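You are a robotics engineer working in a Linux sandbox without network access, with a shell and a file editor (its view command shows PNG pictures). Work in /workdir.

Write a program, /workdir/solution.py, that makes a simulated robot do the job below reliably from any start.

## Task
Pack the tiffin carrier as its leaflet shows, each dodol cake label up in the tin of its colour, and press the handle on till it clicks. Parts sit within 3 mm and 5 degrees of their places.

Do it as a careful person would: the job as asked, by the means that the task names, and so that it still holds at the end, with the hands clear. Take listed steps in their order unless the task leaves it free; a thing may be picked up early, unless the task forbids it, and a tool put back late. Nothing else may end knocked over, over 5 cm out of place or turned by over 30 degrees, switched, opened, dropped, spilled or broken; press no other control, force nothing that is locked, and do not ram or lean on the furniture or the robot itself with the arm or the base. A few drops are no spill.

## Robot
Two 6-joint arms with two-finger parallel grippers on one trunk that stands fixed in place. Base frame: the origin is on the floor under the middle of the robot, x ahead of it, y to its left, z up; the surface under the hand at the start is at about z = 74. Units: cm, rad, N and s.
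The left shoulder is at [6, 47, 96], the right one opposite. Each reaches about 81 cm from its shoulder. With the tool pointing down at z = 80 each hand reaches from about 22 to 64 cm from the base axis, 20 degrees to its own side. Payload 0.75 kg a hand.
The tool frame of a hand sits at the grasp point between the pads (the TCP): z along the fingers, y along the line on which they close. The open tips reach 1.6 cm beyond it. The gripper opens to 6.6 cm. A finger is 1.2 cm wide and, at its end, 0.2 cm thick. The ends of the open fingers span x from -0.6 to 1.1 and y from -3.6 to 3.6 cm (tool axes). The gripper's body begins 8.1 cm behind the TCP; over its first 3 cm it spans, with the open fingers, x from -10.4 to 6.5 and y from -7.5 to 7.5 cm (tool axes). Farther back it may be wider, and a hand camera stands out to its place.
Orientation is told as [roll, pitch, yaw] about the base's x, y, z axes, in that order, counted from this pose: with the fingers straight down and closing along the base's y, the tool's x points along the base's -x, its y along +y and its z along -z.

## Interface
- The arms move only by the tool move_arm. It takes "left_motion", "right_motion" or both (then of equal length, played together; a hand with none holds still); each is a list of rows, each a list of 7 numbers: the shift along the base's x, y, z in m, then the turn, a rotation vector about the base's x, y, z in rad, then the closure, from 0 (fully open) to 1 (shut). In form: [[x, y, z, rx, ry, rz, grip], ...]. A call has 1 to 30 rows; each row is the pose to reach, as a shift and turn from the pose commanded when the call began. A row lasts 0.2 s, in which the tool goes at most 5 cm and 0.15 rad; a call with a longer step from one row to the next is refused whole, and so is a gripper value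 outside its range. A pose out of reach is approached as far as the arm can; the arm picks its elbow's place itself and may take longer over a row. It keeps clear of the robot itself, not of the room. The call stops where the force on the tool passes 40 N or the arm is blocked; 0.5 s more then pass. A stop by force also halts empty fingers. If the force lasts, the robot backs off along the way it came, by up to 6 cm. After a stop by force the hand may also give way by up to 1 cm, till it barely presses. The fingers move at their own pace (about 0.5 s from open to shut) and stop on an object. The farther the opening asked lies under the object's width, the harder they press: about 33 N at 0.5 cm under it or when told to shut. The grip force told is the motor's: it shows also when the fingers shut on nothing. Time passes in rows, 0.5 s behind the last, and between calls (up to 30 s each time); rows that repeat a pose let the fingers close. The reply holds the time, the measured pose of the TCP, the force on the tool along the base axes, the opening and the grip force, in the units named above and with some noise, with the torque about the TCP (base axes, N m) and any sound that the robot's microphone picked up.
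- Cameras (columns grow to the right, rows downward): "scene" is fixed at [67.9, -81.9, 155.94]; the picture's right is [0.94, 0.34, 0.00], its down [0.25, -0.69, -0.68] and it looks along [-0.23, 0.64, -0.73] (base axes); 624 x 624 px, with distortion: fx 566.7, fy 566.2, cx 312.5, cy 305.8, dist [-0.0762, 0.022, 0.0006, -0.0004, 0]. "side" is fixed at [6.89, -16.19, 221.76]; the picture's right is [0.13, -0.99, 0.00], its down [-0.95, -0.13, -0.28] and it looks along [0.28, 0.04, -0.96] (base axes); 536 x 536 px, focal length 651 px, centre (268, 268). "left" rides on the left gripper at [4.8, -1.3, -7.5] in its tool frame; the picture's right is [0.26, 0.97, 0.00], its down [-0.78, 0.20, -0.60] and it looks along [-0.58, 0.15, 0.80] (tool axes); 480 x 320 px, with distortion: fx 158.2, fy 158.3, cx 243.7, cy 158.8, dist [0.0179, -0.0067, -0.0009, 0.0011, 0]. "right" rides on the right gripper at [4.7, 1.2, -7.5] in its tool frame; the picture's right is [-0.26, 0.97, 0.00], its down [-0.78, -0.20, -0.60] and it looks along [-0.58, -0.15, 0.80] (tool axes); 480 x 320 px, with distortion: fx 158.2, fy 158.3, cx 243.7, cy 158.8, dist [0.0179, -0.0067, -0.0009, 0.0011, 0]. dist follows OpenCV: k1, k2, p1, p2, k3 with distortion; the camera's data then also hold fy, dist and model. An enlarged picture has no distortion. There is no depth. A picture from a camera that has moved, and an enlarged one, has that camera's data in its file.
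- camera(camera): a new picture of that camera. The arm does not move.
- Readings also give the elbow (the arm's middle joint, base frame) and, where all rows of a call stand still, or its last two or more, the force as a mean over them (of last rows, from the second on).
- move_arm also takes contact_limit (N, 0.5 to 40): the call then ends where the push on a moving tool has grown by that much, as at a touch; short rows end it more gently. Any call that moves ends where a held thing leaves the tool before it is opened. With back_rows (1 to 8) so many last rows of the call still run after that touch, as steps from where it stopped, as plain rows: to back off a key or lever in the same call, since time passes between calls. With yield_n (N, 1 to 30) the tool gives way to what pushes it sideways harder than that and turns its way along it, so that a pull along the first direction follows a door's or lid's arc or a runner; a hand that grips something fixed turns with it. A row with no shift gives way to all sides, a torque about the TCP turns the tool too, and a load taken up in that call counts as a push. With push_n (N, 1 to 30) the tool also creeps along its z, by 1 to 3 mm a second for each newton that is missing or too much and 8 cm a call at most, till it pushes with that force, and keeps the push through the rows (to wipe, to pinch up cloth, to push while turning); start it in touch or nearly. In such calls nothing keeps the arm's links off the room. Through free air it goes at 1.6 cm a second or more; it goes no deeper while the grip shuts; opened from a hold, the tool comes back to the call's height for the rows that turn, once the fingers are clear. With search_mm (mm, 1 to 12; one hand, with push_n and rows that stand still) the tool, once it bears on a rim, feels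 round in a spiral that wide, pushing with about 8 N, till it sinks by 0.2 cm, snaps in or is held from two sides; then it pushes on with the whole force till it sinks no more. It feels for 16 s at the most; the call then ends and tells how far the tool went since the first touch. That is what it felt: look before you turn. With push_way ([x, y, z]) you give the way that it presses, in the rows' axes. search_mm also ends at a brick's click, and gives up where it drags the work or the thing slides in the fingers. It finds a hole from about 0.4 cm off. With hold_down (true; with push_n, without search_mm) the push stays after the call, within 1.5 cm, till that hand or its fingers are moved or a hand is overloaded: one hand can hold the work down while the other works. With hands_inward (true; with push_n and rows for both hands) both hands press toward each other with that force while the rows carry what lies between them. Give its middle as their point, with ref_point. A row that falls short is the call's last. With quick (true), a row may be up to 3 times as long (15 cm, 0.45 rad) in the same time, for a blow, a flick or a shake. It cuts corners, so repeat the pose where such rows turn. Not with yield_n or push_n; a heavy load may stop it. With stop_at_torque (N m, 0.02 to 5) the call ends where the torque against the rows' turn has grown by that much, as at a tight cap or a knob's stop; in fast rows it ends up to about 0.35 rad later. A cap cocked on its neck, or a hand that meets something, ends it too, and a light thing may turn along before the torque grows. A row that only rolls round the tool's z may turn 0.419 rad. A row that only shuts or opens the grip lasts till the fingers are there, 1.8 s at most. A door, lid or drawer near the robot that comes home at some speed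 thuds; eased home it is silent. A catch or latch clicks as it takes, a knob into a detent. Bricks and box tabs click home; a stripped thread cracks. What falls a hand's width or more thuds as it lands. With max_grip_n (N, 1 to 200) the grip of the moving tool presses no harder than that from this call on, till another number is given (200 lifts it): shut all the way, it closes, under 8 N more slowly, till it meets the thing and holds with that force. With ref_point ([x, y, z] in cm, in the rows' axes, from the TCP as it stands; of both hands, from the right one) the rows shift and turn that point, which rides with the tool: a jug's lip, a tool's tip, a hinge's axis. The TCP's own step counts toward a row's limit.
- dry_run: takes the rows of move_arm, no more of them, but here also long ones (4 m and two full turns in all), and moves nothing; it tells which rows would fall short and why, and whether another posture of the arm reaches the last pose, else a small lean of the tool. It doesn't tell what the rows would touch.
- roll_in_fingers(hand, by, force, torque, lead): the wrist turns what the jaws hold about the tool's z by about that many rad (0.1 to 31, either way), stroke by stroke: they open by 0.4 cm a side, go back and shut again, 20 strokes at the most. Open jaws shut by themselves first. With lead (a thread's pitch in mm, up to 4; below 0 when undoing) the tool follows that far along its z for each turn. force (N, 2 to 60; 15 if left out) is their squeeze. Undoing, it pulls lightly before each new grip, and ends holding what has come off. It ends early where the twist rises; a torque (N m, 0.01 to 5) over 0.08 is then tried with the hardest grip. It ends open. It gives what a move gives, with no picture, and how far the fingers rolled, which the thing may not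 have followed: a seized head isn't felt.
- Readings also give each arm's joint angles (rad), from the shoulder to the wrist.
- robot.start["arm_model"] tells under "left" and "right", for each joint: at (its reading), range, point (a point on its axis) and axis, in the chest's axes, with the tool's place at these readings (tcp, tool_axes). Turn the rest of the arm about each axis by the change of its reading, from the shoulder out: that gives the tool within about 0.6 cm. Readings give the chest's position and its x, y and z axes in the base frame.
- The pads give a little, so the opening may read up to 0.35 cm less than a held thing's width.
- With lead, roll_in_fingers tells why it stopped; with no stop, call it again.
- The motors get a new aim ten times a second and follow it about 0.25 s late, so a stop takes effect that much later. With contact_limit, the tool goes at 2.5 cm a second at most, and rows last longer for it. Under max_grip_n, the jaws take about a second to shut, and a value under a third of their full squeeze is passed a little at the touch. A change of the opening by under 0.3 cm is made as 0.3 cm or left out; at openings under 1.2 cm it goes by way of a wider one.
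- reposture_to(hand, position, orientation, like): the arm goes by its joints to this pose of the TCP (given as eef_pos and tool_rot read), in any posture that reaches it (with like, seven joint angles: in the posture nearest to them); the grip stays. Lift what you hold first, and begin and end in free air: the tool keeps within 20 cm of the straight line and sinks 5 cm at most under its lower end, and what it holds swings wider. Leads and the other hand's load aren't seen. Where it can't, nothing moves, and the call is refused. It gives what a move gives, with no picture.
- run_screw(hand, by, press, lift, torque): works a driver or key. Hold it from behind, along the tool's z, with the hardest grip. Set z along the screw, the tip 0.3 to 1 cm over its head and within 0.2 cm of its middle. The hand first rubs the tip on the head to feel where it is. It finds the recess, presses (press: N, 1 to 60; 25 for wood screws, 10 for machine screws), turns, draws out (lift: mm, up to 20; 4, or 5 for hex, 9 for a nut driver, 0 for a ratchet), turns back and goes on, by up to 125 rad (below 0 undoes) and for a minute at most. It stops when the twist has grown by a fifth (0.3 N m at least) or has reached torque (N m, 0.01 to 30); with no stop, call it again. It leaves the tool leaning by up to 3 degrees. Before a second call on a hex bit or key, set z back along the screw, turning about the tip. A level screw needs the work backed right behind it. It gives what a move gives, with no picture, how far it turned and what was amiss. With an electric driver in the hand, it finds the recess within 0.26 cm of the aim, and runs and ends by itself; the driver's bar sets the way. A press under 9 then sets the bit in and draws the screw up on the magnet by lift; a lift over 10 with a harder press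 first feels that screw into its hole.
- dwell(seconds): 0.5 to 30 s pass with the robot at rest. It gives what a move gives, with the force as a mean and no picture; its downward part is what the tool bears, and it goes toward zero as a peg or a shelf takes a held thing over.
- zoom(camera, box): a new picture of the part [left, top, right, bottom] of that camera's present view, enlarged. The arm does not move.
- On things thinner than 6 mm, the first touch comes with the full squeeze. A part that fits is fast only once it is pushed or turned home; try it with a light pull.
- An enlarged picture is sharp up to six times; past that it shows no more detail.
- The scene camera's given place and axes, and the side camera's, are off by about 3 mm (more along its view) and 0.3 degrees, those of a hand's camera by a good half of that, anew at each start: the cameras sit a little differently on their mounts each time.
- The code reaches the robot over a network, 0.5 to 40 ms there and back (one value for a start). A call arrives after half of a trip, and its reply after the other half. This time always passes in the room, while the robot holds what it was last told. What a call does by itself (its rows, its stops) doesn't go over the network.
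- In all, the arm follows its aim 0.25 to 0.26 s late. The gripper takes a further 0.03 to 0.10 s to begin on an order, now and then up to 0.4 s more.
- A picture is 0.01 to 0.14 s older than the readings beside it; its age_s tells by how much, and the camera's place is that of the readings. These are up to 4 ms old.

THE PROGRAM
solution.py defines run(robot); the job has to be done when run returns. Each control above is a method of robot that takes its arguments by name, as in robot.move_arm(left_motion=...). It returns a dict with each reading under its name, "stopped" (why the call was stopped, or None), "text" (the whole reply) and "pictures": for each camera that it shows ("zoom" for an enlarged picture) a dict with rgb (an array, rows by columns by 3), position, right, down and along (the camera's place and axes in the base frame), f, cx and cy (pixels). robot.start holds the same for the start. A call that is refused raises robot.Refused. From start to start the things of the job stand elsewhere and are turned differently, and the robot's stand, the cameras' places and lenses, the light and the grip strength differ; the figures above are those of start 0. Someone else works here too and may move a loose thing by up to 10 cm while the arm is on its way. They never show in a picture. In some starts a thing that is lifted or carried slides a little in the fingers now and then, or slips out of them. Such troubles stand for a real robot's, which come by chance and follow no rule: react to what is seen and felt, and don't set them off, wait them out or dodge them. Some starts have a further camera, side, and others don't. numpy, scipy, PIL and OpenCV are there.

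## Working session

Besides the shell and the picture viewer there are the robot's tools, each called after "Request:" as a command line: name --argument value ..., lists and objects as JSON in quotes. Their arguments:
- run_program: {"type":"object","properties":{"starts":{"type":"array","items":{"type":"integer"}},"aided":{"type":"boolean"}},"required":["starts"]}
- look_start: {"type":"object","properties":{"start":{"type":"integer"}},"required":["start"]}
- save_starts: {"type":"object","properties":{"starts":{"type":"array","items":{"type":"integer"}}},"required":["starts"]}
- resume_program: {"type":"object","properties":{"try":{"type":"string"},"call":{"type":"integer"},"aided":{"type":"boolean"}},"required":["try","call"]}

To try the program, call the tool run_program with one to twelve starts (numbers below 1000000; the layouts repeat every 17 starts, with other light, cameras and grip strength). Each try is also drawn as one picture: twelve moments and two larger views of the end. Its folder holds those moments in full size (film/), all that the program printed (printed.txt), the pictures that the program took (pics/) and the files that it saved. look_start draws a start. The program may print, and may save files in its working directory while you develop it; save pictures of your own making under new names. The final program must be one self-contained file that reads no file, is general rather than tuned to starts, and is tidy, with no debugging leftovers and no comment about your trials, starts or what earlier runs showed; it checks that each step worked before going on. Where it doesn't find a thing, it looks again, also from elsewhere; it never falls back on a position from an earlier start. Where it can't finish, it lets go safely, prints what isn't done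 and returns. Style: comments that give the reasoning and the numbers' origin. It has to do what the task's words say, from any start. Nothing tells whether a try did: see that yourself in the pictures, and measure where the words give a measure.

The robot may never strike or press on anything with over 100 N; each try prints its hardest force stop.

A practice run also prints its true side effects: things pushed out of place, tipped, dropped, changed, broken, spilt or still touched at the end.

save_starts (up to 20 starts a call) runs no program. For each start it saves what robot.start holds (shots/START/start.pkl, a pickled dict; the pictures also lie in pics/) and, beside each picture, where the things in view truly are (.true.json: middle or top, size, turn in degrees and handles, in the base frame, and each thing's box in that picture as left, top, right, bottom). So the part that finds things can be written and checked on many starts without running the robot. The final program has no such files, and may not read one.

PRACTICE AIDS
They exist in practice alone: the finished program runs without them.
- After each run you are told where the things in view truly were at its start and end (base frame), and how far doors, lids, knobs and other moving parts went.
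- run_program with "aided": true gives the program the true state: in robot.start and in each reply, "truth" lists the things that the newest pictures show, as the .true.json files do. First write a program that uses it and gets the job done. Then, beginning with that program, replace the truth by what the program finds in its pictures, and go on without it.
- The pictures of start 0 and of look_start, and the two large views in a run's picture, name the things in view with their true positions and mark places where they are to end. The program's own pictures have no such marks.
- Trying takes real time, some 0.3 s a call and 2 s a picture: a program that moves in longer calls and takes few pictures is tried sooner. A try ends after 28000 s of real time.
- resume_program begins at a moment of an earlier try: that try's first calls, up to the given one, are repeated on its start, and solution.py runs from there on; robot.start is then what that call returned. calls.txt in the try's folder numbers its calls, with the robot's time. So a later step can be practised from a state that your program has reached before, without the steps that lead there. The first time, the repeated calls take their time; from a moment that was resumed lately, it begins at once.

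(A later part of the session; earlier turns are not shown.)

Request:
run_program --starts '[128011,129012,130013,131014,132015,133016,134017,135018]'

```text
start 128011: the program ran to its end; ended at 1189 s after 710 calls; force stops 0; side effects: none; picture: runs/033_start128011/film.png
truly, at the start (base frame, cm): green tiffin tin middle [44.5, -2.0, 83.9], turned -90.0 degrees; green dodol cake middle [28.6, -43.7, 76.1], turned -33.0 degrees; yellow tiffin tin middle [55.0, 35.6, 77.0], turned -178.0 degrees; yellow dodol cake middle [29.7, -7.7, 75.3], turned 176.0 degrees; red tiffin tin middle [37.4, 34.4, 77.0], turned -8.0 degrees; red dodol cake middle [44.1, -22.1, 76.1], turned -77.0 degrees; purple tiffin tin middle [53.9, 16.2, 77.0], turned -149.0 degrees; purple dodol cake middle [30.1, 2.1, 75.3], turned -23.0 degrees; tiffin lid middle [51.6, -37.4, 76.2], turned -166.0 degrees; tiffin handle middle [56.8, -10.4, 75.0], turned 127.0 degrees; tiffin tin board middle [44.1, 25.6, 74.4], turned -89.0 degrees; tiffin cake board middle [41.6, -32.0, 74.4], turned -90.0 degrees
truly, at the end (base frame, cm): green tiffin tin middle [50.5, -34.1, 84.7], turned -152.0 degrees; green dodol cake middle [50.5, -34.1, 76.5], turned -56.0 degrees; yellow tiffin tin middle [50.5, -34.1, 81.0], turned 28.0 degrees; yellow dodol cake middle [50.5, -34.1, 80.5], turned 107.0 degrees; red tiffin tin middle [50.5, -34.1, 85.0], turned 28.0 degrees; red dodol cake middle [50.3, -34.1, 84.5], turned -111.0 degrees; purple tiffin tin middle [50.5, -34.0, 89.0], turned -152.0 degrees; purple dodol cake middle [50.4, -34.2, 88.5], turned -60.0 degrees; tiffin lid middle [50.4, -34.0, 92.0], turned -164.0 degrees; tiffin handle middle [50.5, -34.1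, 95.9], turned -152.0 degrees; tiffin tin board middle [44.1, 25.6, 74.4], turned -89.0 degrees
Packed the green cake.
Packed the yellow tin.
Packed the yellow cake.
Packed the red tin.
Packed the red cake.
Packed the purple tin.
Packed the purple cake.
Packed the lid.
Setback: the right arm stopped in row 3 (right hand): the held thing left the tool; the commanded pose is now the measured one.
Packed the handle.

start 129012: the program ran to its end; ended at 1232 s after 710 calls; force stops 0; side effects: none; picture: runs/033_start129012/film.png
truly, at the start (base frame, cm): green tiffin tin middle [49.8, -7.9, 83.9], turned -104.0 degrees; green dodol cake middle [33.5, -48.3, 76.1], turned 51.0 degrees; yellow tiffin tin middle [72.1, 28.9, 76.2], turned -158.0 degrees; yellow dodol cake middle [32.6, -18.0, 75.3], turned 146.0 degrees; red tiffin tin middle [35.1, 33.8, 77.0], turned 178.0 degrees; red dodol cake middle [35.6, -33.4, 76.1], turned -38.0 degrees; purple tiffin tin middle [44.3, 8.0, 76.9], turned -168.0 degrees; purple dodol cake middle [54.4, -22.2, 75.8], turned -134.0 degrees; tiffin lid middle [46.8, -41.0, 76.2], turned -90.0 degrees; tiffin handle middle [63.1, -34.8, 75.7], turned -153.0 degrees; tiffin tin board middle [45.1, 22.0, 74.4], turned -82.0 degrees; tiffin cake board middle [47.3, -36.5, 74.4], turned -90.0 degrees
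truly, at the end (base frame, cm): green tiffin tin middle [48.5, -29.7, 84.7], turned -145.0 degrees; green dodol cake middle [48.5, -29.7, 76.5], turned -105.0 degrees; yellow tiffin tin middle [48.4, -29.6, 81.0], turned 35.0 degrees; yellow dodol cake middle [48.5, -29.6, 80.5], turned 100.0 degrees; red tiffin tin middle [48.4, -29.7, 85.0], turned 34.0 degrees; red dodol cake middle [48.4, -29.7, 84.5], turned -41.0 degrees; purple tiffin tin middle [48.4, -29.6, 89.0], turned -144.0 degrees; purple dodol cake middle [48.3, -29.7, 88.5], turned -168.0 degrees; tiffin lid middle [48.3, -29.6, 92.0], turned -84.0 degrees; tiffin handle middle [48.5, -29.7, 95.9], turned -145.0 degrees
Setback: the right arm stopped in row 6 (right hand): the held thing left the tool; the commanded pose is now the measured one.
Packed the green cake.
Packed the yellow tin.
Packed the yellow cake.
Packed the red tin.
Packed the red cake.
Packed the purple tin.
Packed the purple cake.
Packed the lid.
Packed the handle.

start 130013: the program ran to its end; ended at 1164 s after 680 calls; force stops 0; side effects: none; picture: runs/033_start130013/film.png
truly, at the start (base frame, cm): green tiffin tin middle [50.7, -0.2, 83.9], turned -98.0 degrees; green dodol cake middle [45.1, -53.5, 75.3], turned 136.0 degrees; yellow tiffin tin middle [59.7, 39.2, 77.0], turned 136.0 degrees; yellow dodol cake middle [60.9, -16.8, 75.8], turned 19.0 degrees; red tiffin tin middle [41.7, 33.1, 77.0], turned -133.0 degrees; red dodol cake middle [48.4, -39.9, 76.1], turned 5.0 degrees; purple tiffin tin middle [46.4, 15.7, 77.0], turned -66.0 degrees; purple dodol cake middle [33.9, -16.4, 75.8], turned 115.0 degrees; tiffin lid middle [61.0, -36.3, 76.2], turned -63.0 degrees; tiffin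 handle middle [46.5, -12.0, 75.0], turned -174.0 degrees; tiffin tin board middle [47.4, 26.8, 74.4], turned -87.0 degrees; tiffin cake board middle [46.5, -30.7, 74.4], turned -91.0 degrees
truly, at the end (base frame, cm): green tiffin tin middle [51.3, -25.0, 84.7], turned -142.0 degrees; green dodol cake middle [51.3, -25.0, 76.5], turned 164.0 degrees; yellow tiffin tin middle [51.2, -25.1, 81.0], turned 37.0 degrees; yellow dodol cake middle [51.2, -25.0, 80.5], turned 52.0 degrees; red tiffin tin middle [51.2, -25.1, 85.0], turned -141.0 degrees; red dodol cake middle [51.2, -25.0, 84.5], turned -3.0 degrees; purple tiffin tin middle [51.2, -25.0, 89.0], turned -143.0 degrees; purple dodol cake middle [51.1, -25.1, 88.5], turned 94.0 degrees; tiffin lid middle [51.1, -25.0, 92.0], turned -7.0 degrees; tiffin handle middle [51.3, -25.0, 95.9], turned -142.0 degrees
Packed the green cake.
Packed the yellow tin.
Setback: the right hand's camera does not show the yellow cake where it was.
Packed the yellow cake.
Packed the red tin.
Packed the red cake.
Packed the purple tin.
Packed the purple cake.
Packed the lid.
Packed the handle.

start 131014: the program ran to its end; ended at 2152 s after 1143 calls; force stops 0; side effects: none; picture: runs/033_start131014/film.png
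truly, at the start (base frame, cm): green tiffin tin middle [42.4, -4.3, 83.9], turned -90.0 degrees; green dodol cake middle [48.1, -14.7, 75.3], turned -1.0 degrees; yellow tiffin tin middle [47.3, 36.1, 77.0], turned 107.0 degrees; yellow dodol cake middle [67.2, -30.9, 75.3], turned 28.0 degrees; red tiffin tin middle [31.7, 23.6, 77.0], turned -128.0 degrees; red dodol cake middle [29.2, -42.4, 76.1], turned 15.0 degrees; purple tiffin tin middle [53.5, 13.0, 76.8], turned 0.0 degrees; purple dodol cake middle [28.3, 4.3, 75.3], turned -118.0 degrees; tiffin lid middle [43.8, -40.4, 76.2], turned -147.0 degrees; tiffin handle middle [59.1, -7.6, 75.0], turned 87.0 degrees; tiffin tin board middle [40.1, 26.5, 74.4], turned -86.0 degrees; tiffin cake board middle [42.0, -31.5, 74.4], turned -90.0 degrees
truly, at the end (base frame, cm): green tiffin tin middle [42.9, -26.6, 84.7], turned -141.0 degrees; green dodol cake middle [43.0, -26.6, 76.5], turned -111.0 degrees; yellow tiffin tin middle [42.9, -26.6, 81.0], turned 39.0 degrees; yellow dodol cake middle [43.0, -26.6, 80.5], turned 40.0 degrees; red tiffin tin middle [42.9, -26.6, 85.0], turned -140.0 degrees; red dodol cake middle [42.9, -26.8, 84.5], turned 17.0 degrees; purple tiffin tin middle [43.0, -26.6, 89.0], turned 40.0 degrees; purple dodol cake middle [43.0, -26.7, 88.5], turned -149.0 degrees; tiffin lid middle [43.0, -26.5, 92.0], turned -119.0 degrees; tiffin handle middle [38.0, -30.2, 86.6], turned 29.0 degrees; tiffin tin board middle [40.1, 26.5, 74.4], turned -86.0 degrees; tiffin cake board middle [42.0, -31.5, 74.4], turned -90.0 degrees
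Setback: the right hand's camera does not show the yellow cake where it was.
Packed the green cake.
Packed the yellow tin.
Packed the yellow cake.
Setback: the left arm stopped in row 10 (left hand): the held thing left the tool; the commanded pose is now the measured one.
Setback: the left arm stopped in row 8 (left hand): the held thing left the tool; the commanded pose is now the measured one.
Packed the red tin.
Packed the red cake.
Packed the purple tin.
Packed the purple cake.
Packed the lid.
Setback: the hands' cameras lost sight of the handle.
Setback: the handle does not show in the carrier.
Setback: no camera shows the handle on the table.
Setback: the handle does not show in the carrier.
Setback: the right hand's camera does not show the handle where it was.
Setback: no camera shows the handle on the table.
Setback: the handle does not show in the carrier.
Setback: the right hand's camera does not show the handle where it was.
Setback: no camera shows the handle on the table.
Setback: the handle does not show in the carrier.
Setback: neither hand has a way to move the handle.
Setback: neither hand has a way to move the handle.
Setback: neither hand has a way to move the handle.
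Setback: neither hand has a way to move the handle.
Setback: neither hand has a way to move the handle.
Setback: neither hand has a way to move the handle.
Setback: neither hand has a way to move the handle.
Setback: neither hand has a way to move the handle.
Setback: neither hand has a way to move the handle.
Setback: neither hand has a way to move the handle.
Not done: the handle is not packed.

start 132015: the program ran to its end; ended at 1215 s after 671 calls; force stops 0; side effects: none; picture: runs/033_start132015/film.png
truly, at the start (base frame, cm): green tiffin tin middle [52.4, 5.4, 83.9], turned -95.0 degrees; green dodol cake middle [32.7, -40.2, 75.9], turned 67.0 degrees; yellow tiffin tin middle [59.2, 40.4, 77.0], turned 67.0 degrees; yellow dodol cake middle [39.8, -4.2, 75.3], turned 95.0 degrees; red tiffin tin middle [39.3, 37.8, 77.0], turned -9.0 degrees; red dodol cake middle [48.3, -14.9, 76.1], turned 9.0 degrees; purple tiffin tin middle [34.5, 12.9, 76.7], turned 85.0 degrees; purple dodol cake middle [70.7, -28.6, 75.3], turned -40.0 degrees; tiffin lid middle [49.5, -34.5, 76.2], turned 127.0 degrees; tiffin handle middle [37.5, -19.3, 75.8], turned 6.0 degrees; tiffin tin board middle [45.1, 29.9, 74.4], turned -87.0 degrees; tiffin cake board middle [45.7, -26.1, 74.4], turned -88.0 degrees
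truly, at the end (base frame, cm): green tiffin tin middle [52.1, -28.8, 84.7], turned -134.0 degrees; green dodol cake middle [52.2, -28.9, 76.5], turned -114.0 degrees; yellow tiffin tin middle [52.0, -28.9, 81.0], turned 47.0 degrees; yellow dodol cake middle [52.0, -28.8, 80.5], turned 65.0 degrees; red tiffin tin middle [52.1, -28.9, 85.0], turned 47.0 degrees; red dodol cake middle [52.1, -28.9, 84.5], turned -4.0 degrees; purple tiffin tin middle [52.0, -28.9, 89.0], turned -133.0 degrees; purple dodol cake middle [52.0, -28.9, 88.5], turned -16.0 degrees; tiffin lid middle [51.9, -28.8, 92.0], turned 120.0 degrees; tiffin handle middle [52.1, -28.8, 95.9], turned 46.0 degrees
Packed the green cake.
Packed the yellow tin.
Packed the yellow cake.
Packed the red tin.
Packed the red cake.
Packed the purple tin.
Packed the purple cake.
Packed the lid.
Packed the handle.

start 133016: the program ran to its end; ended at 1107 s after 694 calls; force stops 0; side effects: none; picture: runs/033_start133016/film.png
truly, at the start (base frame, cm): green tiffin tin middle [42.1, -1.0, 83.9], turned -71.0 degrees; green dodol cake middle [33.4, -50.2, 75.3], turned -30.0 degrees; yellow tiffin tin middle [57.8, 13.6, 76.8], turned -86.0 degrees; yellow dodol cake middle [30.2, -40.3, 76.1], turned -82.0 degrees; red tiffin tin middle [32.9, 38.3, 77.0], turned 113.0 degrees; red dodol cake middle [27.1, 5.6, 75.3], turned -23.0 degrees; purple tiffin tin middle [30.8, 19.3, 77.0], turned -53.0 degrees; purple dodol cake middle [38.6, -14.7, 75.3], turned -73.0 degrees; tiffin lid middle [58.2, -36.3, 76.2], turned 3.0 degrees; tiffin handle middle [55.8, -8.2, 75.0], turned 97.0 degrees; tiffin tin board middle [42.0, 27.5, 74.4], turned -90.0 degrees; tiffin cake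 board middle [44.8, -33.8, 74.4], turned -99.0 degrees
truly, at the end (base frame, cm): green tiffin tin middle [45.4, -26.8, 84.7], turned -153.0 degrees; green dodol cake middle [45.4, -26.7, 76.5], turned -40.0 degrees; yellow tiffin tin middle [45.4, -26.8, 81.0], turned -153.0 degrees; yellow dodol cake middle [45.5, -26.8, 80.5], turned -105.0 degrees; red tiffin tin middle [45.3, -26.8, 85.0], turned 28.0 degrees; red dodol cake middle [45.3, -26.8, 84.5], turned -99.0 degrees; purple tiffin tin middle [45.3, -26.8, 89.0], turned 27.0 degrees; purple dodol cake middle [45.3, -26.7, 88.5], turned -76.0 degrees; tiffin lid middle [45.2, -26.8, 92.0], turned 12.0 degrees; tiffin handle middle [45.4, -26.8, 95.9], turned -153.0 degrees
Packed the green cake.
Packed the yellow tin.
Packed the yellow cake.
Packed the red tin.
Packed the red cake.
Packed the purple tin.
Packed the purple cake.
Packed the lid.
Packed the handle.

start 134017: the program ran to its end; ended at 1160 s after 675 calls; force stops 0; side effects: none; picture: runs/033_start134017/film.png
truly, at the start (base frame, cm): green tiffin tin middle [42.3, 6.3, 83.9], turned -74.0 degrees; green dodol cake middle [30.9, -20.8, 76.1], turned 103.0 degrees; yellow tiffin tin middle [58.4, 11.3, 76.2], turned -86.0 degrees; yellow dodol cake middle [56.5, -12.8, 76.0], turned 11.0 degrees; red tiffin tin middle [34.0, 44.1, 77.0], turned -99.0 degrees; red dodol cake middle [31.1, -9.0, 75.8], turned -84.0 degrees; purple tiffin tin middle [53.5, 37.8, 77.0], turned -83.0 degrees; purple dodol cake middle [30.1, 11.4, 75.3], turned -19.0 degrees; tiffin lid middle [33.1, -34.8, 76.2], turned 82.0 degrees; tiffin handle middle [51.6, -30.5, 75.8], turned 12.0 degrees; tiffin tin board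 middle [42.2, 37.2, 74.4], turned -99.0 degrees; tiffin cake board middle [43.7, -24.4, 74.4], turned -96.0 degrees
truly, at the end (base frame, cm): green tiffin tin middle [45.3, -27.6, 84.7], turned -133.0 degrees; green dodol cake middle [45.3, -27.6, 76.5], turned 68.0 degrees; yellow tiffin tin middle [45.3, -27.6, 81.0], turned -132.0 degrees; yellow dodol cake middle [45.3, -27.6, 80.5], turned -77.0 degrees; red tiffin tin middle [45.3, -27.5, 85.0], turned -132.0 degrees; red dodol cake middle [45.4, -27.6, 84.5], turned -129.0 degrees; purple tiffin tin middle [45.3, -27.5, 89.0], turned -132.0 degrees; purple dodol cake middle [45.3, -27.5, 88.5], turned -56.0 degrees; tiffin lid middle [45.3, -27.5, 92.0], turned 118.0 degrees; tiffin handle middle [45.3, -27.6, 95.9], turned 48.0 degrees
Setback: the right arm stopped in row 6 (right hand): the held thing left the tool; the commanded pose is now the measured one.
Packed the green cake.
Packed the yellow tin.
Packed the yellow cake.
Packed the red tin.
Packed the red cake.
Packed the purple tin.
Packed the purple cake.
Packed the lid.
Packed the handle.

start 135018: the program ran to its end; ended at 1209 s after 726 calls; force stops 0; side effects: none; picture: runs/033_start135018/film.png
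truly, at the start (base frame, cm): green tiffin tin middle [49.3, 0.7, 83.9], turned -79.0 degrees; green dodol cake middle [56.9, -27.5, 76.1], turned 55.0 degrees; yellow tiffin tin middle [59.4, 30.2, 77.0], turned -76.0 degrees; yellow dodol cake middle [31.6, -23.2, 75.9], turned -171.0 degrees; red tiffin tin middle [35.4, 34.3, 77.0], turned 90.0 degrees; red dodol cake middle [45.5, -18.6, 76.1], turned -105.0 degrees; purple tiffin tin middle [36.0, 12.5, 76.2], turned -99.0 degrees; purple dodol cake middle [34.8, -1.1, 75.3], turned -102.0 degrees; tiffin lid middle [45.2, -38.2, 76.2], turned -119.0 degrees; tiffin handle middle [58.8, -14.4, 75.7], turned -157.0 degrees; tiffin tin board middle [46.6, 33.5, 74.4], turned -90.0 degrees; tiffin cake board middle [47.1, -26.2, 74.4], turned -95.0 degrees
truly, at the end (base frame, cm): green tiffin tin middle [54.8, -32.7, 84.7], turned -137.0 degrees; green dodol cake middle [54.8, -32.7, 76.5], turned 42.0 degrees; yellow tiffin tin middle [54.7, -32.7, 81.0], turned -137.0 degrees; yellow dodol cake middle [54.7, -32.6, 80.5], turned 144.0 degrees; red tiffin tin middle [54.8, -32.7, 85.0], turned 44.0 degrees; red dodol cake middle [54.8, -32.7, 84.5], turned -127.0 degrees; purple tiffin tin middle [54.7, -32.7, 89.0], turned -136.0 degrees; purple dodol cake middle [54.7, -32.8, 88.5], turned -90.0 degrees; tiffin lid middle [54.8, -32.7, 92.0], turned -127.0 degrees; tiffin handle middle [54.8, -32.7, 95.9], turned -137.0 degrees
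Packed the green cake.
Packed the yellow tin.
Packed the yellow cake.
Packed the red tin.
Packed the red cake.
Packed the purple tin.
Setback: the right hand's camera does not show the purple cake where it was.
Packed the purple cake.
Packed the lid.
Packed the handle.
```

```bash
cd /workdir && ls runs/033_start131014 && ls runs/033_start131014/film && ls runs/033_start131014/pics | wc -l && cat runs/033_start131014/printed.txt && wc -l src/*.py && cat tmp/gp.py tmp/u1.py | head -80
```

```text
calls.txt
film
film.png
pics
printed.txt
solution.py
00_0s.png
01_81s.png
02_129s.png
03_214s.png
04_314s.png
05_498s.png
06_693s.png
07_1019s.png
08_1197s.png
09_1488s.png
10_1761s.png
11_2152s.png
1288
Setback: the right hand's camera does not show the yellow cake where it was.
Packed the green cake.
Packed the yellow tin.
Packed the yellow cake.
Setback: the left arm stopped in row 10 (left hand): the held thing left the tool; the commanded pose is now the measured one.
Setback: the left arm stopped in row 8 (left hand): the held thing left the tool; the commanded pose is now the measured one.
Packed the red tin.
Packed the red cake.
Packed the purple tin.
Packed the purple cake.
Packed the lid.
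Setback: the hands' cameras lost sight of the handle.
Setback: the handle does not show in the carrier.
Setback: no camera shows the handle on the table.
Setback: the handle does not show in the carrier.
Setback: the right hand's camera does not show the handle where it was.
Setback: no camera shows the handle on the table.
Setback: the handle does not show in the carrier.
Setback: the right hand's camera does not show the handle where it was.
Setback: no camera shows the handle on the table.
Setback: the handle does not show in the carrier.
Setback: neither hand has a way to move the handle.
Setback: neither hand has a way to move the handle.
Setback: neither hand has a way to move the handle.
Setback: neither hand has a way to move the handle.
Setback: neither hand has a way to move the handle.
Setback: neither hand has a way to move the handle.
Setback: neither hand has a way to move the handle.
Setback: neither hand has a way to move the handle.
Setback: neither hand has a way to move the handle.
Setback: neither hand has a way to move the handle.
Not done: the handle is not packed.
   144 src/10_maths.py
   235 src/20_arm.py
   165 src/30_shapes.py
   149 src/35_parts.py
   282 src/40_vision.py
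   199 src/50_survey.py
   228 src/60_cell.py
   380 src/70_plan.py
   202 src/80_work.py
   500 src/85_pack.py
  2484 total
# gp.py RUN calls : pictures of an unaided try
import sys,json,glob;sys.path.insert(0,'/workdir/tmp')
from ld import *
ims=[cv2.imread(f'/workdir/runs/{sys.argv[1]}/pics/{int(k):03d}_zoom.png')[...,::-1] for k in sys.argv[2:]]
show(ims,min(4,len(ims)),(240,330),names=sys.argv[2:])
exec(open('/workdir/tmp/lib.py').read());import json
def pic(run,k):
    f=f'/workdir/runs/{run}/pics/{k:03d}_zoom';p=json.load(open(f+'.json'));p['rgb']=cv2.imread(f+'.png')[...,::-1].copy();return p
class RB:
    def __init__(s,run): s.run=run;s.start=pickle.load(open(f'/workdir/shots/{run.split("start")[1]}/start.pkl','rb'));s.q=[]
    def zoom(s,camera,box): return dict(pictures=dict(zoom=pic(s.run,s.q.pop(0))))
def fmt(d): return '(%.1f %.1f %.1f|%.1f %.1f %.1f)' % (*d[:3], *(d[3:] / DEG))
def cell(run):
    rb=RB(run);c=Packer(rb)
    for a in c.arms:
        a.read=pose(turn(Z*-0.9*a.side)@DOWN,[11,20*a.side,104]);a.angles=a.solve(a.read)
    ks=sorted(int(f[-12:-9]) for f in glob.glob(f'/workdir/runs/{run}/pics/[0-9][0-9][0-9]_zoom.png'));rb.q=ks[:];c.find_boards();return c,rb
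```

View /workdir/runs/033_start131014/film.png

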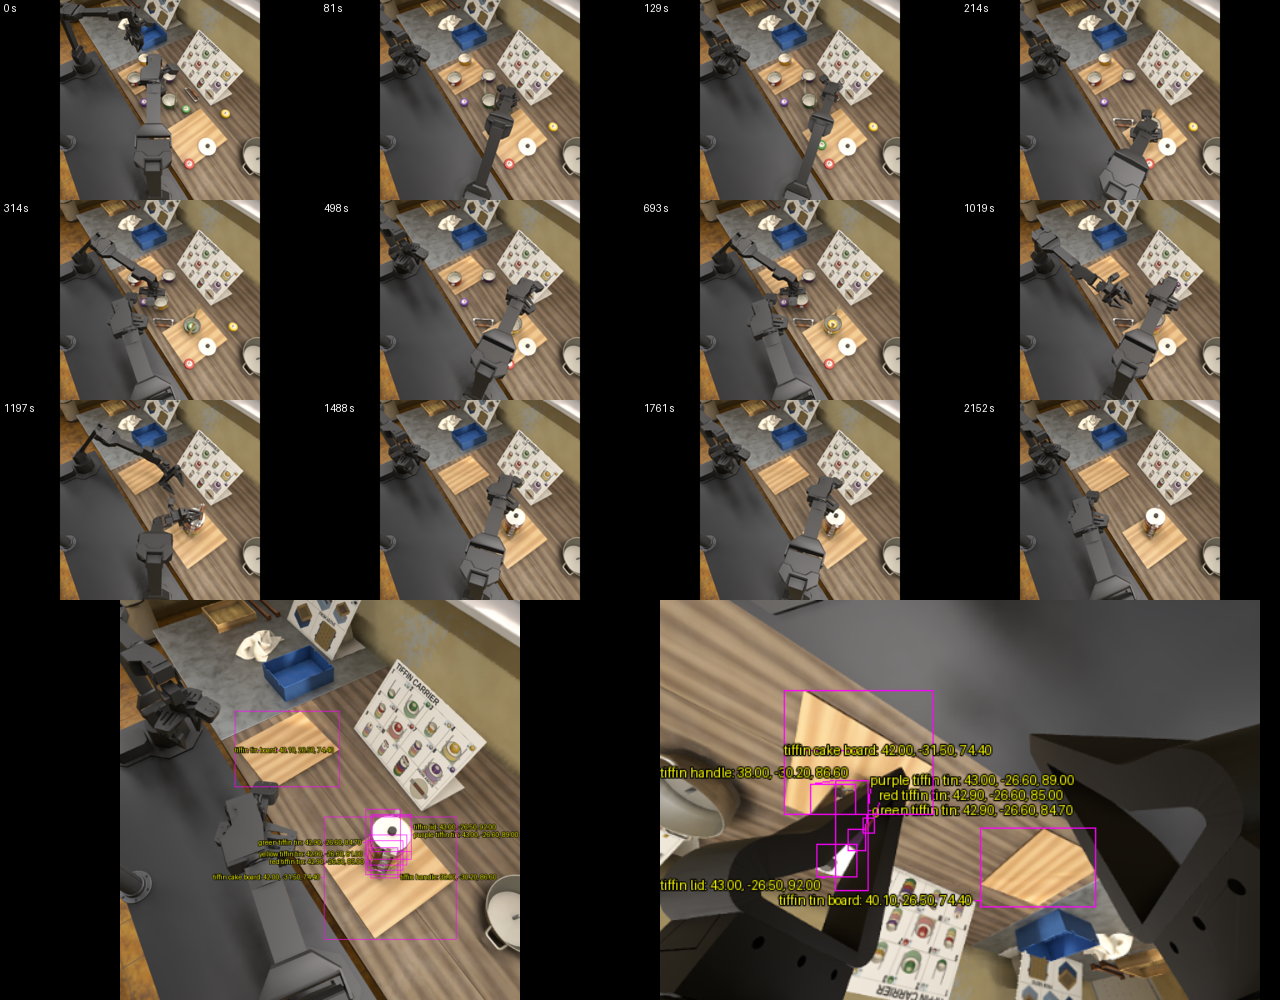

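```bash
cd /workdir && cat src/85_pack.py
```

```text
# ----------------------------------------------------------------------------
# Packing the carrier
# ----------------------------------------------------------------------------

STILL = doubts(0.03, 0.03, 0.001, 0.001)  # of a camera that has not moved since its last picture
# The pushes tried on the handle, up to just under the 40 N at which a call is stopped.
PUSHES = (12, 16, 20, 25, 30, 36)
# Turns and shifts by which the handle is tried beside where it is seen to belong. They are as far
# apart as a socket takes a strap's tip in: from 2.5 mm off along the handle and 4 mm across it.
POKES = [np.zeros(6)] + [size * sign * step for size in (1, 1.7)
                         for step in np.diag([0.25, 0.35, 0, 0, 0, 4 * DEG])[[5, 0, 1]] for sign in (1, -1)]


def standing(T):
    """The carrier's pose with any tipping taken out: a push on its straps rocks it on its foot."""
    return upright(moved(T, -TIN_HEIGHT * Z) + TIN_HEIGHT * Z, yaw_of(T))


def gates(part):
    """The heights over its seat at which a part is looked at, and how far off it may be there."""
    tips, top = STRAP_TOP - SEATS[part.name], entry_height(part)
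    if part.kind == "cake":  # the fingers clear the tin's wall by 2 mm; nothing but the arm centres a cake
        rim = -FLOOR + 1
        above = np.linspace(top, rim, 1 + math.ceil((top - rim) / 6))[:-1]
        return [(h, 0.3) for h in above] + [(rim, 0.16), (1.2, 0.2), (0.1, 0.09)]
    if part.kind == "lid":  # its skirt has 1.6 mm of play in the rim
        return [(top, 0.3), (2.2, 0.16), (SKIRT + 0.3, 0.1)]
    if part.kind == "handle":
        return [(top, 0.25), (tips + 0.4, 0.11)]
    # The wall clears the straps by 6 mm, and a lug's funnel takes in a tip that is 2.5 mm off.
    tips -= LUG_BOTTOM
    threaded = np.linspace(tips - 1.4, 1.0, 1 + math.ceil((tips - 2.4) / 3.5))
    return [(top, 0.25), (tips + 1.6, 0.2), (tips + 0.4, 0.12)] + [(h, 0.3) for h in threaded]


def threaded(part, height):
    """Whether, at this height over its seat, a tin's lugs are on the straps."""
    return part.kind == "tin" and SEATS[part.name] + height + LUG_BOTTOM < STRAP_TOP


def misfit(part, goal):
    """How far part lies beside goal and over it, and by what angle it is tilted. A cake is judged by its foot."""
    keys = np.outer([0] if part.round else [-STRAP, STRAP], X) - Z * CAKE_HEIGHT * (part.kind == "cake")
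    off, tilt = moved(part.T, keys) - moved(goal, keys), tilt_of(inverse(goal) @ part.T)
    dip = CAKE_RADIUS * math.sin(tilt) * (part.kind == "cake")
    return norm(off[:, :2], axis=1).max(), off[:, 2].mean() - dip, tilt


def offness(part, goal):
    """One measure of a held part's misfit, in cm; its height and tilt matter less than its place."""
    beside, over, tilt = misfit(part, goal)
    return max(beside, abs(over) / 2.5, 3 * tilt * (part.kind != "cake"))


def seated(part, goal, tries):
    """The task allows 3 mm and 5 degrees. The pictures tell a cake's place in its tin to 0.5 mm, and the tin
    has 1 mm of play; each try that has failed makes do with more. Other parts centre themselves if they lie flat,
    and lugs are either on the straps or 1.6 cm beside them."""
    beside, over, tilt = misfit(part, goal)
    if part.kind == "cake":
        return beside < 0.16 + 0.02 * tries and over < 0.4
    return beside < (0.35 if part.round else 0.8) and abs(over) < 0.35 and tilt < 3.5 * DEG


class Packer(Mover):
    def __init__(self, robot):
        super().__init__(robot)
        self.site = None
        self.entered = False  # the part that is due may be in the carrier
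        self.faults = []  # what had to be left amiss
        self.yaw = 0.0  # the carrier's, when the hands came over it
        self.disputes = 0  # how many looks in a row the hands' cameras have disagreed
        self.tilts = []  # by which the right tool was seen to be off its reading, upright over the carrier

    @property
    def due(self):
        return list(SEATS)[len(self.packed)]

    @property
    def locked(self):
        return self.due == "handle" and self.entered and self.right.clicks > 0

    def place(self, seat, height=0):
        """Height over seat, which is told in the carrier's axes."""
        return shifted(standing(self.carrier.T) @ seat, Z * height)

    def observer_pose(self, part, tool):
        """Where the left hand's camera sees both straps side by side, from 20 to 30 cm off,
        and much of part while the right tool takes it to the pose tool."""
        left, right, axis = self.left, self.right, self.carrier.T[:3, 3]
        way, hold = way_in(part, tool), inverse(right.tool if right.load else tool) @ part.T
        held = moved(hold, part.shape.cloud[::3])
        towards = bearing(left.shoulder - axis)
        towards += wrap(yaw_of(self.carrier.T) + math.pi / 2 - towards, math.pi)
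        sight, poses, costs = unit([-0.33, 0.1, 0.94]), [], []  # it looks past the fingers that way
        for distance, height, aside in itertools.product((23, 26, 29, 33, 38), (107, 103),
                                                         (0, -15, 15, -30, 30, -50, 50)):
            eye = axis * [1, 1, 0] + distance * heading(towards + aside * DEG) + height * Z
            hidden = np.mean([right.shape.hides(held, moved(inverse(T), eye), 0.3) for T in way[1:]])
            look = unit(axis + 11 * Z - eye)
            for roll in np.arange(0, 360, 20) * DEG:
                R = turn(look * roll) @ swing(sight, look)
                poses.append(pose(R, eye - R @ left.mount[:3, 3]))
                costs.append(0.06 * distance - 0.02 * height + abs(aside) / 100 + 1.5 * hidden)
        points = np.vstack([self.obstacles(left)] + [moved(T, right.shape.hedge) for T in way[:2]])
        for k, in by_cost(left.effort(np.array(poses)) + costs, len(poses)):
            if left.reaches(poses[k]) and self.room(left, poses[k], points) > 2.9:
                return poses[k]
        raise Trouble("the left hand's camera cannot get a view of the carrier")

    def guesses(self, far, near, part, steady):
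        """Poses of the right tool and the part, pieced together from what each view shows by itself;
        and the part's score in the far view alone."""
        reach = 1.0 if steady else 2.0
        hold = inverse(near.T) @ find(near, part, reach)[1]
        score, aside = find(far, part, reach)
        aside = aside[:3, 3]
        # The tool placed by the part as the left hand sees it, or by the carrier as the right one does.
        by_part = shifted(near.T, aside - (near.T @ hold)[:3, 3])
        tool = self.carrier.T @ inverse(find(near, self.carrier, reach, 0.025 if steady else 0.04)[1]) @ near.T
        found = [(T, T @ hold) for T in (by_part, tool)]
        # Or by both: the part slid along the right hand's line of sight, and all swung about the top rim's
        # middle, which hardly changes that hand's picture, till the part is on the left hand's line of sight.
        hub = moved(self.carrier.T, Z * PITCH * sum(name.endswith("tin") for name in self.packed))
        lines = (tool @ near.mount)[:3, 3], (tool @ hold)[:3, 3], far.camera[:3, 3], aside
        for here, there in ((lines[1], aside), (crossing(*lines), crossing(*lines[2:], *lines[:2]))):
            R = swing(here - hub, there - hub)
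            about = pose(R, hub - R @ hub)
            found.append((about @ tool, about @ pose((tool @ hold)[:3, :3], here)))
        return found, score

    def turns(self, far, near, part):
        """The turns of the carrier, and of the right tool with the held part, that best suit straps and lugs.

        Neither turn moves a round edge, so the fit may rest at a wrong one. The right turns gain some
        30 edge samples and chance up to 8, so that is what it takes to turn one against the other.
        """
        steps, apart = np.arange(-18, 19), np.arange(-36, 37)
        carrier, held = (turn_merits(far, body, steps * DEG) - (steps / 4) ** 2 for body in (self.carrier, part))
        between = turn_merits(near, self.carrier, apart * DEG) - 8 * (apart != 0)
        merits = carrier[:, None] + held + between[36 + steps[:, None] - steps]
        return steps[list(divmod(merits.argmax(), len(steps)))] * DEG

    def watch(self, part, first=False):
        """Fit the carrier, the part and both tools to a picture from each hand, and give these views."""
        left, right, carrier, reach = self.left, self.right, self.carrier, 3.5 if first else 1.0
        if part.kind == "handle":  # so little shows of the straps by now that the carrier's turn would drift
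            carrier.T = spun(carrier.T, wrap(self.yaw - yaw_of(carrier.T)))
        both = np.vstack([carrier.points, part.points])
        far = self.screened(self.hand_view(left, both, reach, TOOL_DOUBT if first else STILL), both)
        top = both[norm(both - part.T[:3, 3], axis=1) < 9]
        steady = right.load and not first
        near = self.screened(self.hand_view(right, top, 1.5, TOOL_DOUBT / (2 if steady else 1)), top)
        far.screens.append((right.shape, near, 0.2))
        # Long straps tell the right tool's tilt well, but a full carrier hardly does. In one posture
        # the reading's error stays the same within half a degree, so the earlier pictures vouch for it.
        if part.round and len(self.tilts) > 3:
            near.prior = nudged(right.read, np.r_[right.error[:3], np.median(self.tilts, 0), right.error[5]])
            near.doubt = np.r_[near.doubt[:3], 0.5 * DEG, 0.5 * DEG, near.doubt[5]]
        seen = find(far, carrier, reach, 0.04)[1]
        carrier.prior, carrier.doubt = standing(carrier.T), doubts(0.3, 0.05, 0.5 * DEG, 2 * DEG)
        part.prior, part.doubt = part.T, part.doubts(0.6, 4 * DEG)
        if part.kind == "cake":  # it hangs within about 2 degrees of level, which is closer than its edges tell
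            part.prior, part.doubt = upright(part.T[:3, 3], yaw_of(part.T)), part.doubts(0.6, 1.5 * DEG)
        free = far, near, carrier, part

        def take(poses):
            for item, T in zip(free, poses):
                item.T = T

        def fitted(poses):
            take(poses)
            adjust([far, near], [carrier, part], 0.25)
            return [match(view, body) for view in (far, near) for body in (carrier, part)], [k.T for k in free]

        # Edges are only caught from 2 mm off, so fresh starts are tried beside what was expected.
        starts = [[item.T for item in free]]
        if first:
            far.T = carrier.T @ inverse(seen) @ far.T
        else:
            carrier.T = seen
        guesses, alone = self.guesses(far, near, part, steady)
        starts += [[far.T, tool, carrier.T, T] for tool, T in guesses]
        fits = [fitted(poses) for poses in starts]
        scores, poses = max(fits, key=lambda fit: sum(fit[0]) + 0.02 * (fit is fits[0]))
        take(poses)
        if right.load and not part.round:
            own, held = self.turns(far, near, part)
            if own != held:
                about = pose(np.eye(3), part.T[:3, 3])
                about = about @ pose(turn(Z * held)) @ inverse(about)
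                near.prior, part.prior = about @ near.prior, about @ part.prior
                turned = fitted([far.T, about @ near.T, spun(carrier.T, own), about @ part.T])
                #D dbg(f"   turns {own/DEG:.0f} {held/DEG:.0f} {sum(turned[0])-sum(scores):.2f}")
                scores, poses = max((scores, poses), turned, key=lambda fit: sum(fit[0]))
        #D dbg_watch(free, poses, scores, fits)
        # Both are known to be there, so less will do: straps are faint, and a cake between them looks small.
        for k, body, allowance in ((0, carrier, 0.05), (1, part, 0.08 * (part is right.load and part.kind == "cake"))):
            if max(scores[k::2]) < SEEN - allowance:
                take(starts[0])
                raise Trouble(f"the hands' cameras lost sight of the {body.name}")
        # Fitting both views costs the far one up to 0.1 of its score; a fit that has let go of it seldom finds back.
        self.disputes = self.disputes + 1 if steady and scores[1] < alone - 0.18 else 0
        if self.disputes > 1:
            take(starts[0])
            raise Trouble(f"the hands' cameras disagree about the {part.name}")
        take(poses)
        left.learn(far.T)
        right.learn(near.T)
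        right.hold = inverse(near.T) @ part.T
        if part.round:
            self.tilts.append(right.error[3:5])
        return far, near

    def come_over(self, part, tool, height):
        """Bring the right tool to height over its pose at part's seat, and the left one to where it can watch."""
        self.travel(self.right, shifted(tool, Z * height))
        self.entered, self.yaw = True, yaw_of(self.carrier.T)
        self.travel(self.left, self.observer_pose(part, tool))
        return self.watch(part, first=True)

    def withdraw(self):
        """Take the right tool, with what it may hold, straight out from between the straps."""
        arm = self.right
        low = np.vstack([moved(arm.tool, arm.shape.hull.vertices), *([arm.load.points] if arm.load else [])])
        rise = self.carrier.T[2, 3] + STRAP_TOP + 2 - low[:, 2].min()
        if arm.tool[2, 2] > -0.7 and not arm.load:  # a level tool is drawn back instead
            arm.go(backed(arm.tool, 5), 1.5)
        elif rise > 0.5:
            arm.go(shifted(arm.tool, rise * Z), 1.5)

    def back_off(self, arm):
        """After trouble: open fingers that carry nothing, and get clear of the table or the carrier."""
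        if not arm.load:
            if arm.closure == 1:  # inside a tin there is room for little more than a cake's width
                arm.grip(arm.opening + 0.5 if arm.opening > 5 else min(arm.opening + 2.5, 4.5))
            if arm.closure or arm.tool[2, 3] < TABLE + 10:
                arm.go(backed(arm.tool, 3), 1.5)
        if arm is self.right and self.entered:
            self.withdraw()

    def put_back(self, arm):
        if arm.load:
            self.entered = False
            self.park(arm.other)
            self.put(arm, *self.taken)

    def check_grasp(self, grasp):
        """A part that has shifted much in the fingers leaves them no room in the carrier. Each failure
        so far widens the limits by a third, lest a part that always hangs askew is never tried."""
        part, hold = self.right.load, self.right.hold
        slid = slide(grasp, hold)
        swung = tilt_of(grasp.held @ hold) if part.round else norm(rotvec((grasp.held @ hold)[:3, :3]))
        most = (0.7, 9 * DEG) if part.kind == "cake" else (1.3, 15 * DEG)
        slack = 1 + sum(name == part.name for name, _, _ in self.failures) / 3
        #D if slid > most[0] * .6 or swung > most[1] * .6: dbg(f"  grasp slid {slid:.2f} swung {swung/DEG:.0f}")
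        if slid > most[0] * slack or swung > most[1] * slack:
            raise Trouble(f"the {part.name} has shifted in the fingers")

    def steer(self, part, grasp, goal, tolerance):
        """Correct by the readings till the held part is well within tolerance of goal."""
        arm = self.right
        for k in range(8):
            tool, over = self.tool_for(arm, grasp, goal), misfit(part, goal)[1]
            if k and abs(over) < 0.15:  # if it rests on something, each correction would press it harder
                tool[2, 3] = arm.tool[2, 3]
            arm.go(tool, 1.0)
            if offness(part, goal) < 0.7 * tolerance:
                break

    def line_up(self, part, grasp, seat, k):
        """Lower the held part toward seat, correcting by sight at each gate from the k-th on."""
        arm, stops, tries = self.right, gates(part), 0
        for _ in range(len(stops) + 20):
            height, tolerance = stops[k]
            if threaded(part, height):  # against the straps, corrections would only wind the arm up
                arm.go(self.tool_for(arm, grasp, self.place(seat, height)), 1.0)
            else:
                self.steer(part, grasp, self.place(seat, height), tolerance)
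            self.watch(part)
            beside, over, tilt = misfit(part, self.place(seat, height))
            #D dbg(f"  gate {k} h={height:.1f} {beside:.2f} {over:.2f} t{tilt/DEG:.1f} c{tilt_of(self.carrier.T)/DEG:.1f}")
            if part.kind != "cake":
                self.check_grasp(grasp)
            if threaded(part, height) and (over > 0.7 or tilt > 7 * DEG):  # caught on a strap
                k, tries = k - 1, 0
            elif threaded(part, height) and beside > 0.7:  # the lugs have passed beside the straps
                self.withdraw()
                k, tries = 0, 0
            elif offness(part, self.place(seat, height)) < tolerance * (1 + tries / 4):
                k, tries = k + 1, 0
            else:
                tries += 1
            if k == len(stops):
                return
        raise Trouble(f"the {part.name} does not line up with the carrier")

    def perch(self, handle, grasp, seat, k):
        """Lower the handle's sockets 1.2 cm over the straps' tips. If it is held up by half of that, one has missed."""
        arm = self.right
        for poke in POKES:
            aim = seat @ nudged(np.eye(4), poke)
            self.line_up(handle, grasp, aim, k)
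            tool = self.tool_for(arm, grasp, self.place(aim))
            arm.go(tool, 0.4)
            #D dbg(f"  poke {arm.tool[2,3]-tool[2,3]:.2f} {true_misfit(handle)}")
            if arm.tool[2, 3] - tool[2, 3] < 0.6:
                return
            k = 1
            arm.go(shifted(arm.tool, gates(handle)[k][0] * Z), 0.5)
        raise Trouble("the handle's sockets do not find the straps")

    def lower(self, part, grasp, seat, k=0):
        """Bring the held part to seat, beginning at the k-th gate; let go and look."""
        arm = self.right
        if part.kind == "handle":
            self.perch(part, grasp, seat, k)
        else:
            self.line_up(part, grasp, seat, k)
        if part.kind in ("tin", "lid"):  # a further move would put a cake 1 mm off again; it is let go where it is
            arm.go(self.tool_for(arm, grasp, self.place(seat, -0.2)), 0.4)
        #D dbg(f"  down {np.round(misfit(part,self.place(seat)),2)} {true_misfit(part)}")
        arm.load, part.T = None, self.place(seat)
        arm.grip(arm.opening + 0.55 if part.kind == "cake" else part.sizes.opening)
        arm.go(backed(arm.tool, 2), 0.7)
        self.withdraw()
        self.watch(part)
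        #D dbg(f"  released {np.round(misfit(part,self.place(seat)),2)} {true_misfit(part)}")

    def reseat(self, part, grasp, seat, aim):
        """Take a part that lies badly in the carrier once more, and lower it anew to aim."""
        arm = self.right
        if part.round:  # its turn is unknown, and the tool's must be the one that passes the straps
            part.T = spun(part.T, spin_between(part.T, self.place(seat)))
        arm.grip(2 * CAKE_RADIUS + 0.7 if part.kind == "cake" else part.sizes.opening)
        arm.settle(backed(self.place(seat) @ grasp.held, 4.5), 0.2)
        self.watch(part)
        #D dbg(f"NOTE reseat {np.round(misfit(part,self.place(seat)),2)} {true_misfit(part)}")
        beside, over, _ = misfit(part, self.place(seat))
        # Round a cake that lies farther off there is no room for the fingers.
        if not seated(part, self.place(seat), -1) and (part.kind != "cake" or beside < 0.7):
            self.shut_on(arm, part, grasp)
            arm.load, arm.hold = part, inverse(grasp.held)
            clear = over + (-0.2 if part.kind == "cake" else 0.3)
            above = [k for k, (height, _) in enumerate(gates(part)) if height > clear]
            arm.go(shifted(arm.tool, 0.5 * Z), 0.5)
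            self.watch(part)
            self.lower(part, grasp, aim, max(above, default=0))
        self.withdraw()

    def press(self, handle, seat):
        """Take the perched handle from above and push, harder each time, till it clicks."""
        arm, handle.level = self.right, True
        handle.T = self.place(seat, misfit(handle, self.place(seat))[1])
        options = [grasp_at(GRIP_HEIGHT * Z, tool_axes(roll), GRIP_WIDTH, 0) for roll in (0, 180)]
        self.grasp(arm, handle, min(options, key=lambda option: arm.effort(handle.T @ option.held)))
        for force in PUSHES:
            if not arm.clicks:
                arm.follow([arm.tool], 10, push_n=force)
                #D dbg(f"  press {force} {arm.clicks} z={arm.read[2,3]:.2f} o={arm.opening} {true_misfit(handle)}")
        arm.follow([arm.tool], 10, push_n=2)  # opened under load, the tool would jump down
        arm.grip(handle.sizes.opening)
        arm.go(backed(arm.tool, 7), 1.5)
        if not arm.clicks:
            raise Trouble("the handle has not clicked")
        handle.T = self.place(seat)

    def finish(self, part, grasp, seat):
        """See to it that a part which lies in the carrier is on its seat."""
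        aim = seat
        for tries in range(5 if part.kind == "cake" else 3):
            if seated(part, self.place(seat), tries):
                break
            if part.kind == "cake" and tries:  # it has missed twice, so part of the miss is likely to come again
                aim = shifted(aim, (seat - inverse(standing(self.carrier.T)) @ part.T)[:3, 3] * [0.5, 0.5, 0])
            self.reseat(part, grasp, seat, aim)
        if part.kind == "handle":
            self.press(part, seat)
        beside, over, tilt = misfit(part, self.place(seat))
        #D dbg(f"DONE {part.name} {np.round([beside,over,tilt/DEG],2)} {true_misfit(part)}")
        # The task's limits, and what the pictures are unsure of.
        if beside > (0.4 if part.round else 0.8) or abs(over) > 0.4 or tilt > 6 * DEG:
            self.faults.append(f"the {part.name} lies {10 * beside:.0f} mm beside and {10 * over:.0f} mm over"
                               f" its place, tilted by {tilt / DEG:.0f} degrees")
        self.tick_off()

    def tick_off(self):
        print(f"Packed the {self.due}.")
        del self.parts[self.due]
        self.packed, self.entered = (*self.packed, self.due), False
        self.carrier.shape = carrier_shape(self.packed)

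    def pack(self, part, grasp, seat):
        arm, seat = self.right, inverse(standing(self.carrier.T)) @ seat
        arm.clicks = 0
        self.pick(arm, part, grasp)
        self.check_grasp(grasp)
        self.come_over(part, self.tool_for(arm, grasp, self.place(seat)), entry_height(part))
        self.check_grasp(grasp)
        self.lower(part, grasp, seat)
        self.finish(part, grasp, seat)

    def look_inside(self):
        """The part that is due was let go, or slipped, over the carrier: if it is in there, go on from that."""
        part, planner = Part(self.due, np.eye(4)), Planner(self)
        grasp = min(grasps(part.kind, True), key=lambda grasp: planner.seat(part, grasp)[0])
        cost, part.T = planner.seat(part, grasp)
        seat, views = inverse(standing(self.carrier.T)) @ part.T, ()
        self.parts[part.name] = part
        if np.isfinite(cost):
            tool = backed(part.T @ grasp.held, 7 * (part.kind == "handle"))
            with contextlib.suppress(Trouble):
                views = self.come_over(part, tool, entry_height(part))
        if not any(part.kind == "handle" or part.name in name_costs(view, part) for view in views):
            self.entered, part.lost = False, True
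            raise Trouble(f"the {part.name} does not show in the carrier")
        self.finish(part, grasp, seat)

    def choose_move(self):
        if self.site is None and not self.packed:
            self.site = Planner(self).choose_site()
        planner = Planner(self, self.site)
        move = planner.next_move() or planner.make_room()
        if not move:
            self.site = None
            raise Trouble(f"neither hand has a way to move the {self.due if planner.sited else 'base'}")
        return move

    def step(self, troubled):
        """Look at the table and do one move; after trouble, clear that up first."""
        if troubled:
            for arm in (self.right, self.left):
                self.back_off(arm)
                self.put_back(arm)
            if self.entered:
                return self.tick_off() if self.locked else self.look_inside()
        self.park()
        unseen = self.survey()
        if self.missing:
            self.look_round(unseen)
        if not self.missing:
            self.lenience = 0.0
        if "base" in self.missing:
            raise Trouble("no camera shows the base")
        if self.due in self.missing:
            self.entered = bool(self.packed) or Planner(self, self.site).sited
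            raise Trouble(f"no camera shows the {self.due} on the table")
        # A picture of the one part tells its tilt far better than the survey, and the grasp follows from that.
        part = self.parts[self.choose_move().name]
        self.track(part, (self.fixed_view(camera, part.points, 2.5) for camera in self.cameras))
        move = self.choose_move()
        part = self.parts[move.name]
        #D dbg(f"MOVE {move.name} {move.arm.hand} final={move.final} lean={math.acos(-(part.T@move.grasp.approach)[2,2])/DEG:.0f} level={part.level} {part.T[:3,3].round(1)} -> {move.goal[:3,3].round(1)} {vs(part)}")
        attempt = part.name, move.arm, part.T @ move.grasp.approach
        try:
            if move.final:
                self.pack(part, move.grasp, move.goal)
            else:
                self.pick(move.arm, part, move.grasp)
                self.put(move.arm, move.grasp, move.goal)
        except Trouble:
            self.failures.append(attempt)
            raise

    def leave(self, troubled):
        """Put down whatever is still held, and take the hands away."""
        for arm in (self.right, self.left) if troubled else ():
            with contextlib.suppress(Trouble):
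                self.back_off(arm)
                self.put_back(arm)
            if arm.load:  # with no way back, it is lowered where it is till it touches something
                with contextlib.suppress(Trouble):
                    arm.go(shifted(arm.tool, Z * (TABLE - arm.load.points[:, 2].min())), 1.0, contact_limit=6)
                arm.load = None
                with contextlib.suppress(Trouble):
                    self.back_off(arm)
        try:
            self.park()
        except Trouble as trouble:
            self.faults.append(f"the hands are not parked, as {trouble}")


def run(robot):
    packer, troubled, idle = Packer(robot), False, 0
    # Bringing the base to its site may take several moves and setbacks; twenty without a part packed lead nowhere.
    while len(packer.packed) < len(SEATS) and idle < 20:
        before = packer.packed
        try:
            packer.step(troubled)
            troubled = False
        except Trouble as trouble:
            #D dbg(f"TROUBLE {trouble}"); idle += 3
            print(f"Setback: {trouble}.")
            troubled = True
        idle = idle + 1 if packer.packed == before else 0
    packer.leave(troubled)
    for fault in packer.faults + [f"the {name} is not packed" for name in SEATS if name not in packer.packed]:
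        print(f"Not done: {fault}.")
```

```bash
cd /workdir && awk '{print substr($0,1,170)}' runs/033_start131014/calls.txt | sed -n '690,800p'
```

```text
690 1158.0 s move_arm
691 1159.1 s move_arm
692 1160.7 s move_arm
693 1162.0 s move_arm
694 1163.7 s move_arm
695 1163.7 s zoom
696 1170.4 s move_arm
697 1171.9 s move_arm
698 1178.2 s move_arm
699 1178.9 s move_arm
700 1178.9 s zoom
701 1178.9 s zoom
702 1184.2 s move_arm
703 1185.3 s move_arm
704 1185.4 s zoom
705 1185.4 s zoom
706 1191.0 s move_arm
707 1191.0 s zoom
708 1191.0 s zoom
709 1196.8 s move_arm
710 1196.8 s zoom
711 1196.9 s zoom
712 1202.4 s move_arm
713 1203.5 s move_arm
714 1204.6 s move_arm
715 1205.7 s move_arm
716 1206.9 s move_arm
717 1206.9 s zoom
718 1206.9 s zoom
719 1213.1 s move_arm
720 1214.4 s move_arm
721 1215.9 s move_arm
722 1217.7 s move_arm
723 1217.7 s zoom
724 1217.7 s zoom
725 1222.7 s move_arm
726 1224.4 s move_arm
727 1231.9 s move_arm
728 1233.2 s move_arm
729 1238.2 s move_arm
730 1242.2 s move_arm
731 1243.5 s move_arm
732 1243.5 s zoom
733 1243.6 s zoom
734 1243.6 s zoom
735 1247.4 s zoom
736 1247.5 s zoom
737 1247.5 s zoom
738 1260.3 s move_arm
739 1260.3 s zoom
740 1260.3 s zoom
741 1260.4 s zoom
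742 1260.5 s zoom
743 1260.5 s zoom
744 1260.5 s zoom
745 1269.5 s zoom
746 1274.3 s move_arm
747 1278.5 s move_arm
748 1278.5 s zoom
749 1278.6 s zoom
750 1278.6 s zoom
751 1278.7 s zoom
752 1278.7 s zoom
753 1278.8 s zoom
754 1287.1 s zoom
755 1288.0 s zoom
756 1288.0 s zoom
757 1288.1 s zoom
758 1288.1 s zoom
759 1288.2 s zoom
760 1288.2 s zoom
761 1295.9 s move_arm
762 1299.3 s move_arm
763 1299.3 s zoom
764 1299.4 s zoom
765 1299.4 s zoom
766 1299.5 s zoom
767 1299.5 s zoom
768 1299.6 s zoom
769 1306.9 s zoom
770 1311.1 s move_arm
771 1314.5 s move_arm
772 1314.5 s zoom
773 1314.5 s zoom
774 1314.6 s zoom
775 1314.7 s zoom
776 1314.7 s zoom
777 1314.7 s zoom
778 1321.9 s zoom
779 1322.9 s zoom
780 1322.9 s zoom
781 1323.0 s zoom
782 1323.0 s zoom
783 1323.0 s zoom
784 1323.1 s zoom
785 1333.9 s move_arm
786 1338.8 s move_arm
787 1343.4 s move_arm
788 1343.4 s zoom
789 1343.5 s zoom
790 1351.2 s move_arm
791 1355.6 s move_arm
792 1355.6 s zoom
793 1355.7 s zoom
794 1355.7 s zoom
795 1359.3 s zoom
796 1359.4 s zoom
797 1359.4 s zoom
798 1381.5 s move_arm
799 1381.5 s zoom
800 1381.5 s zoom
```

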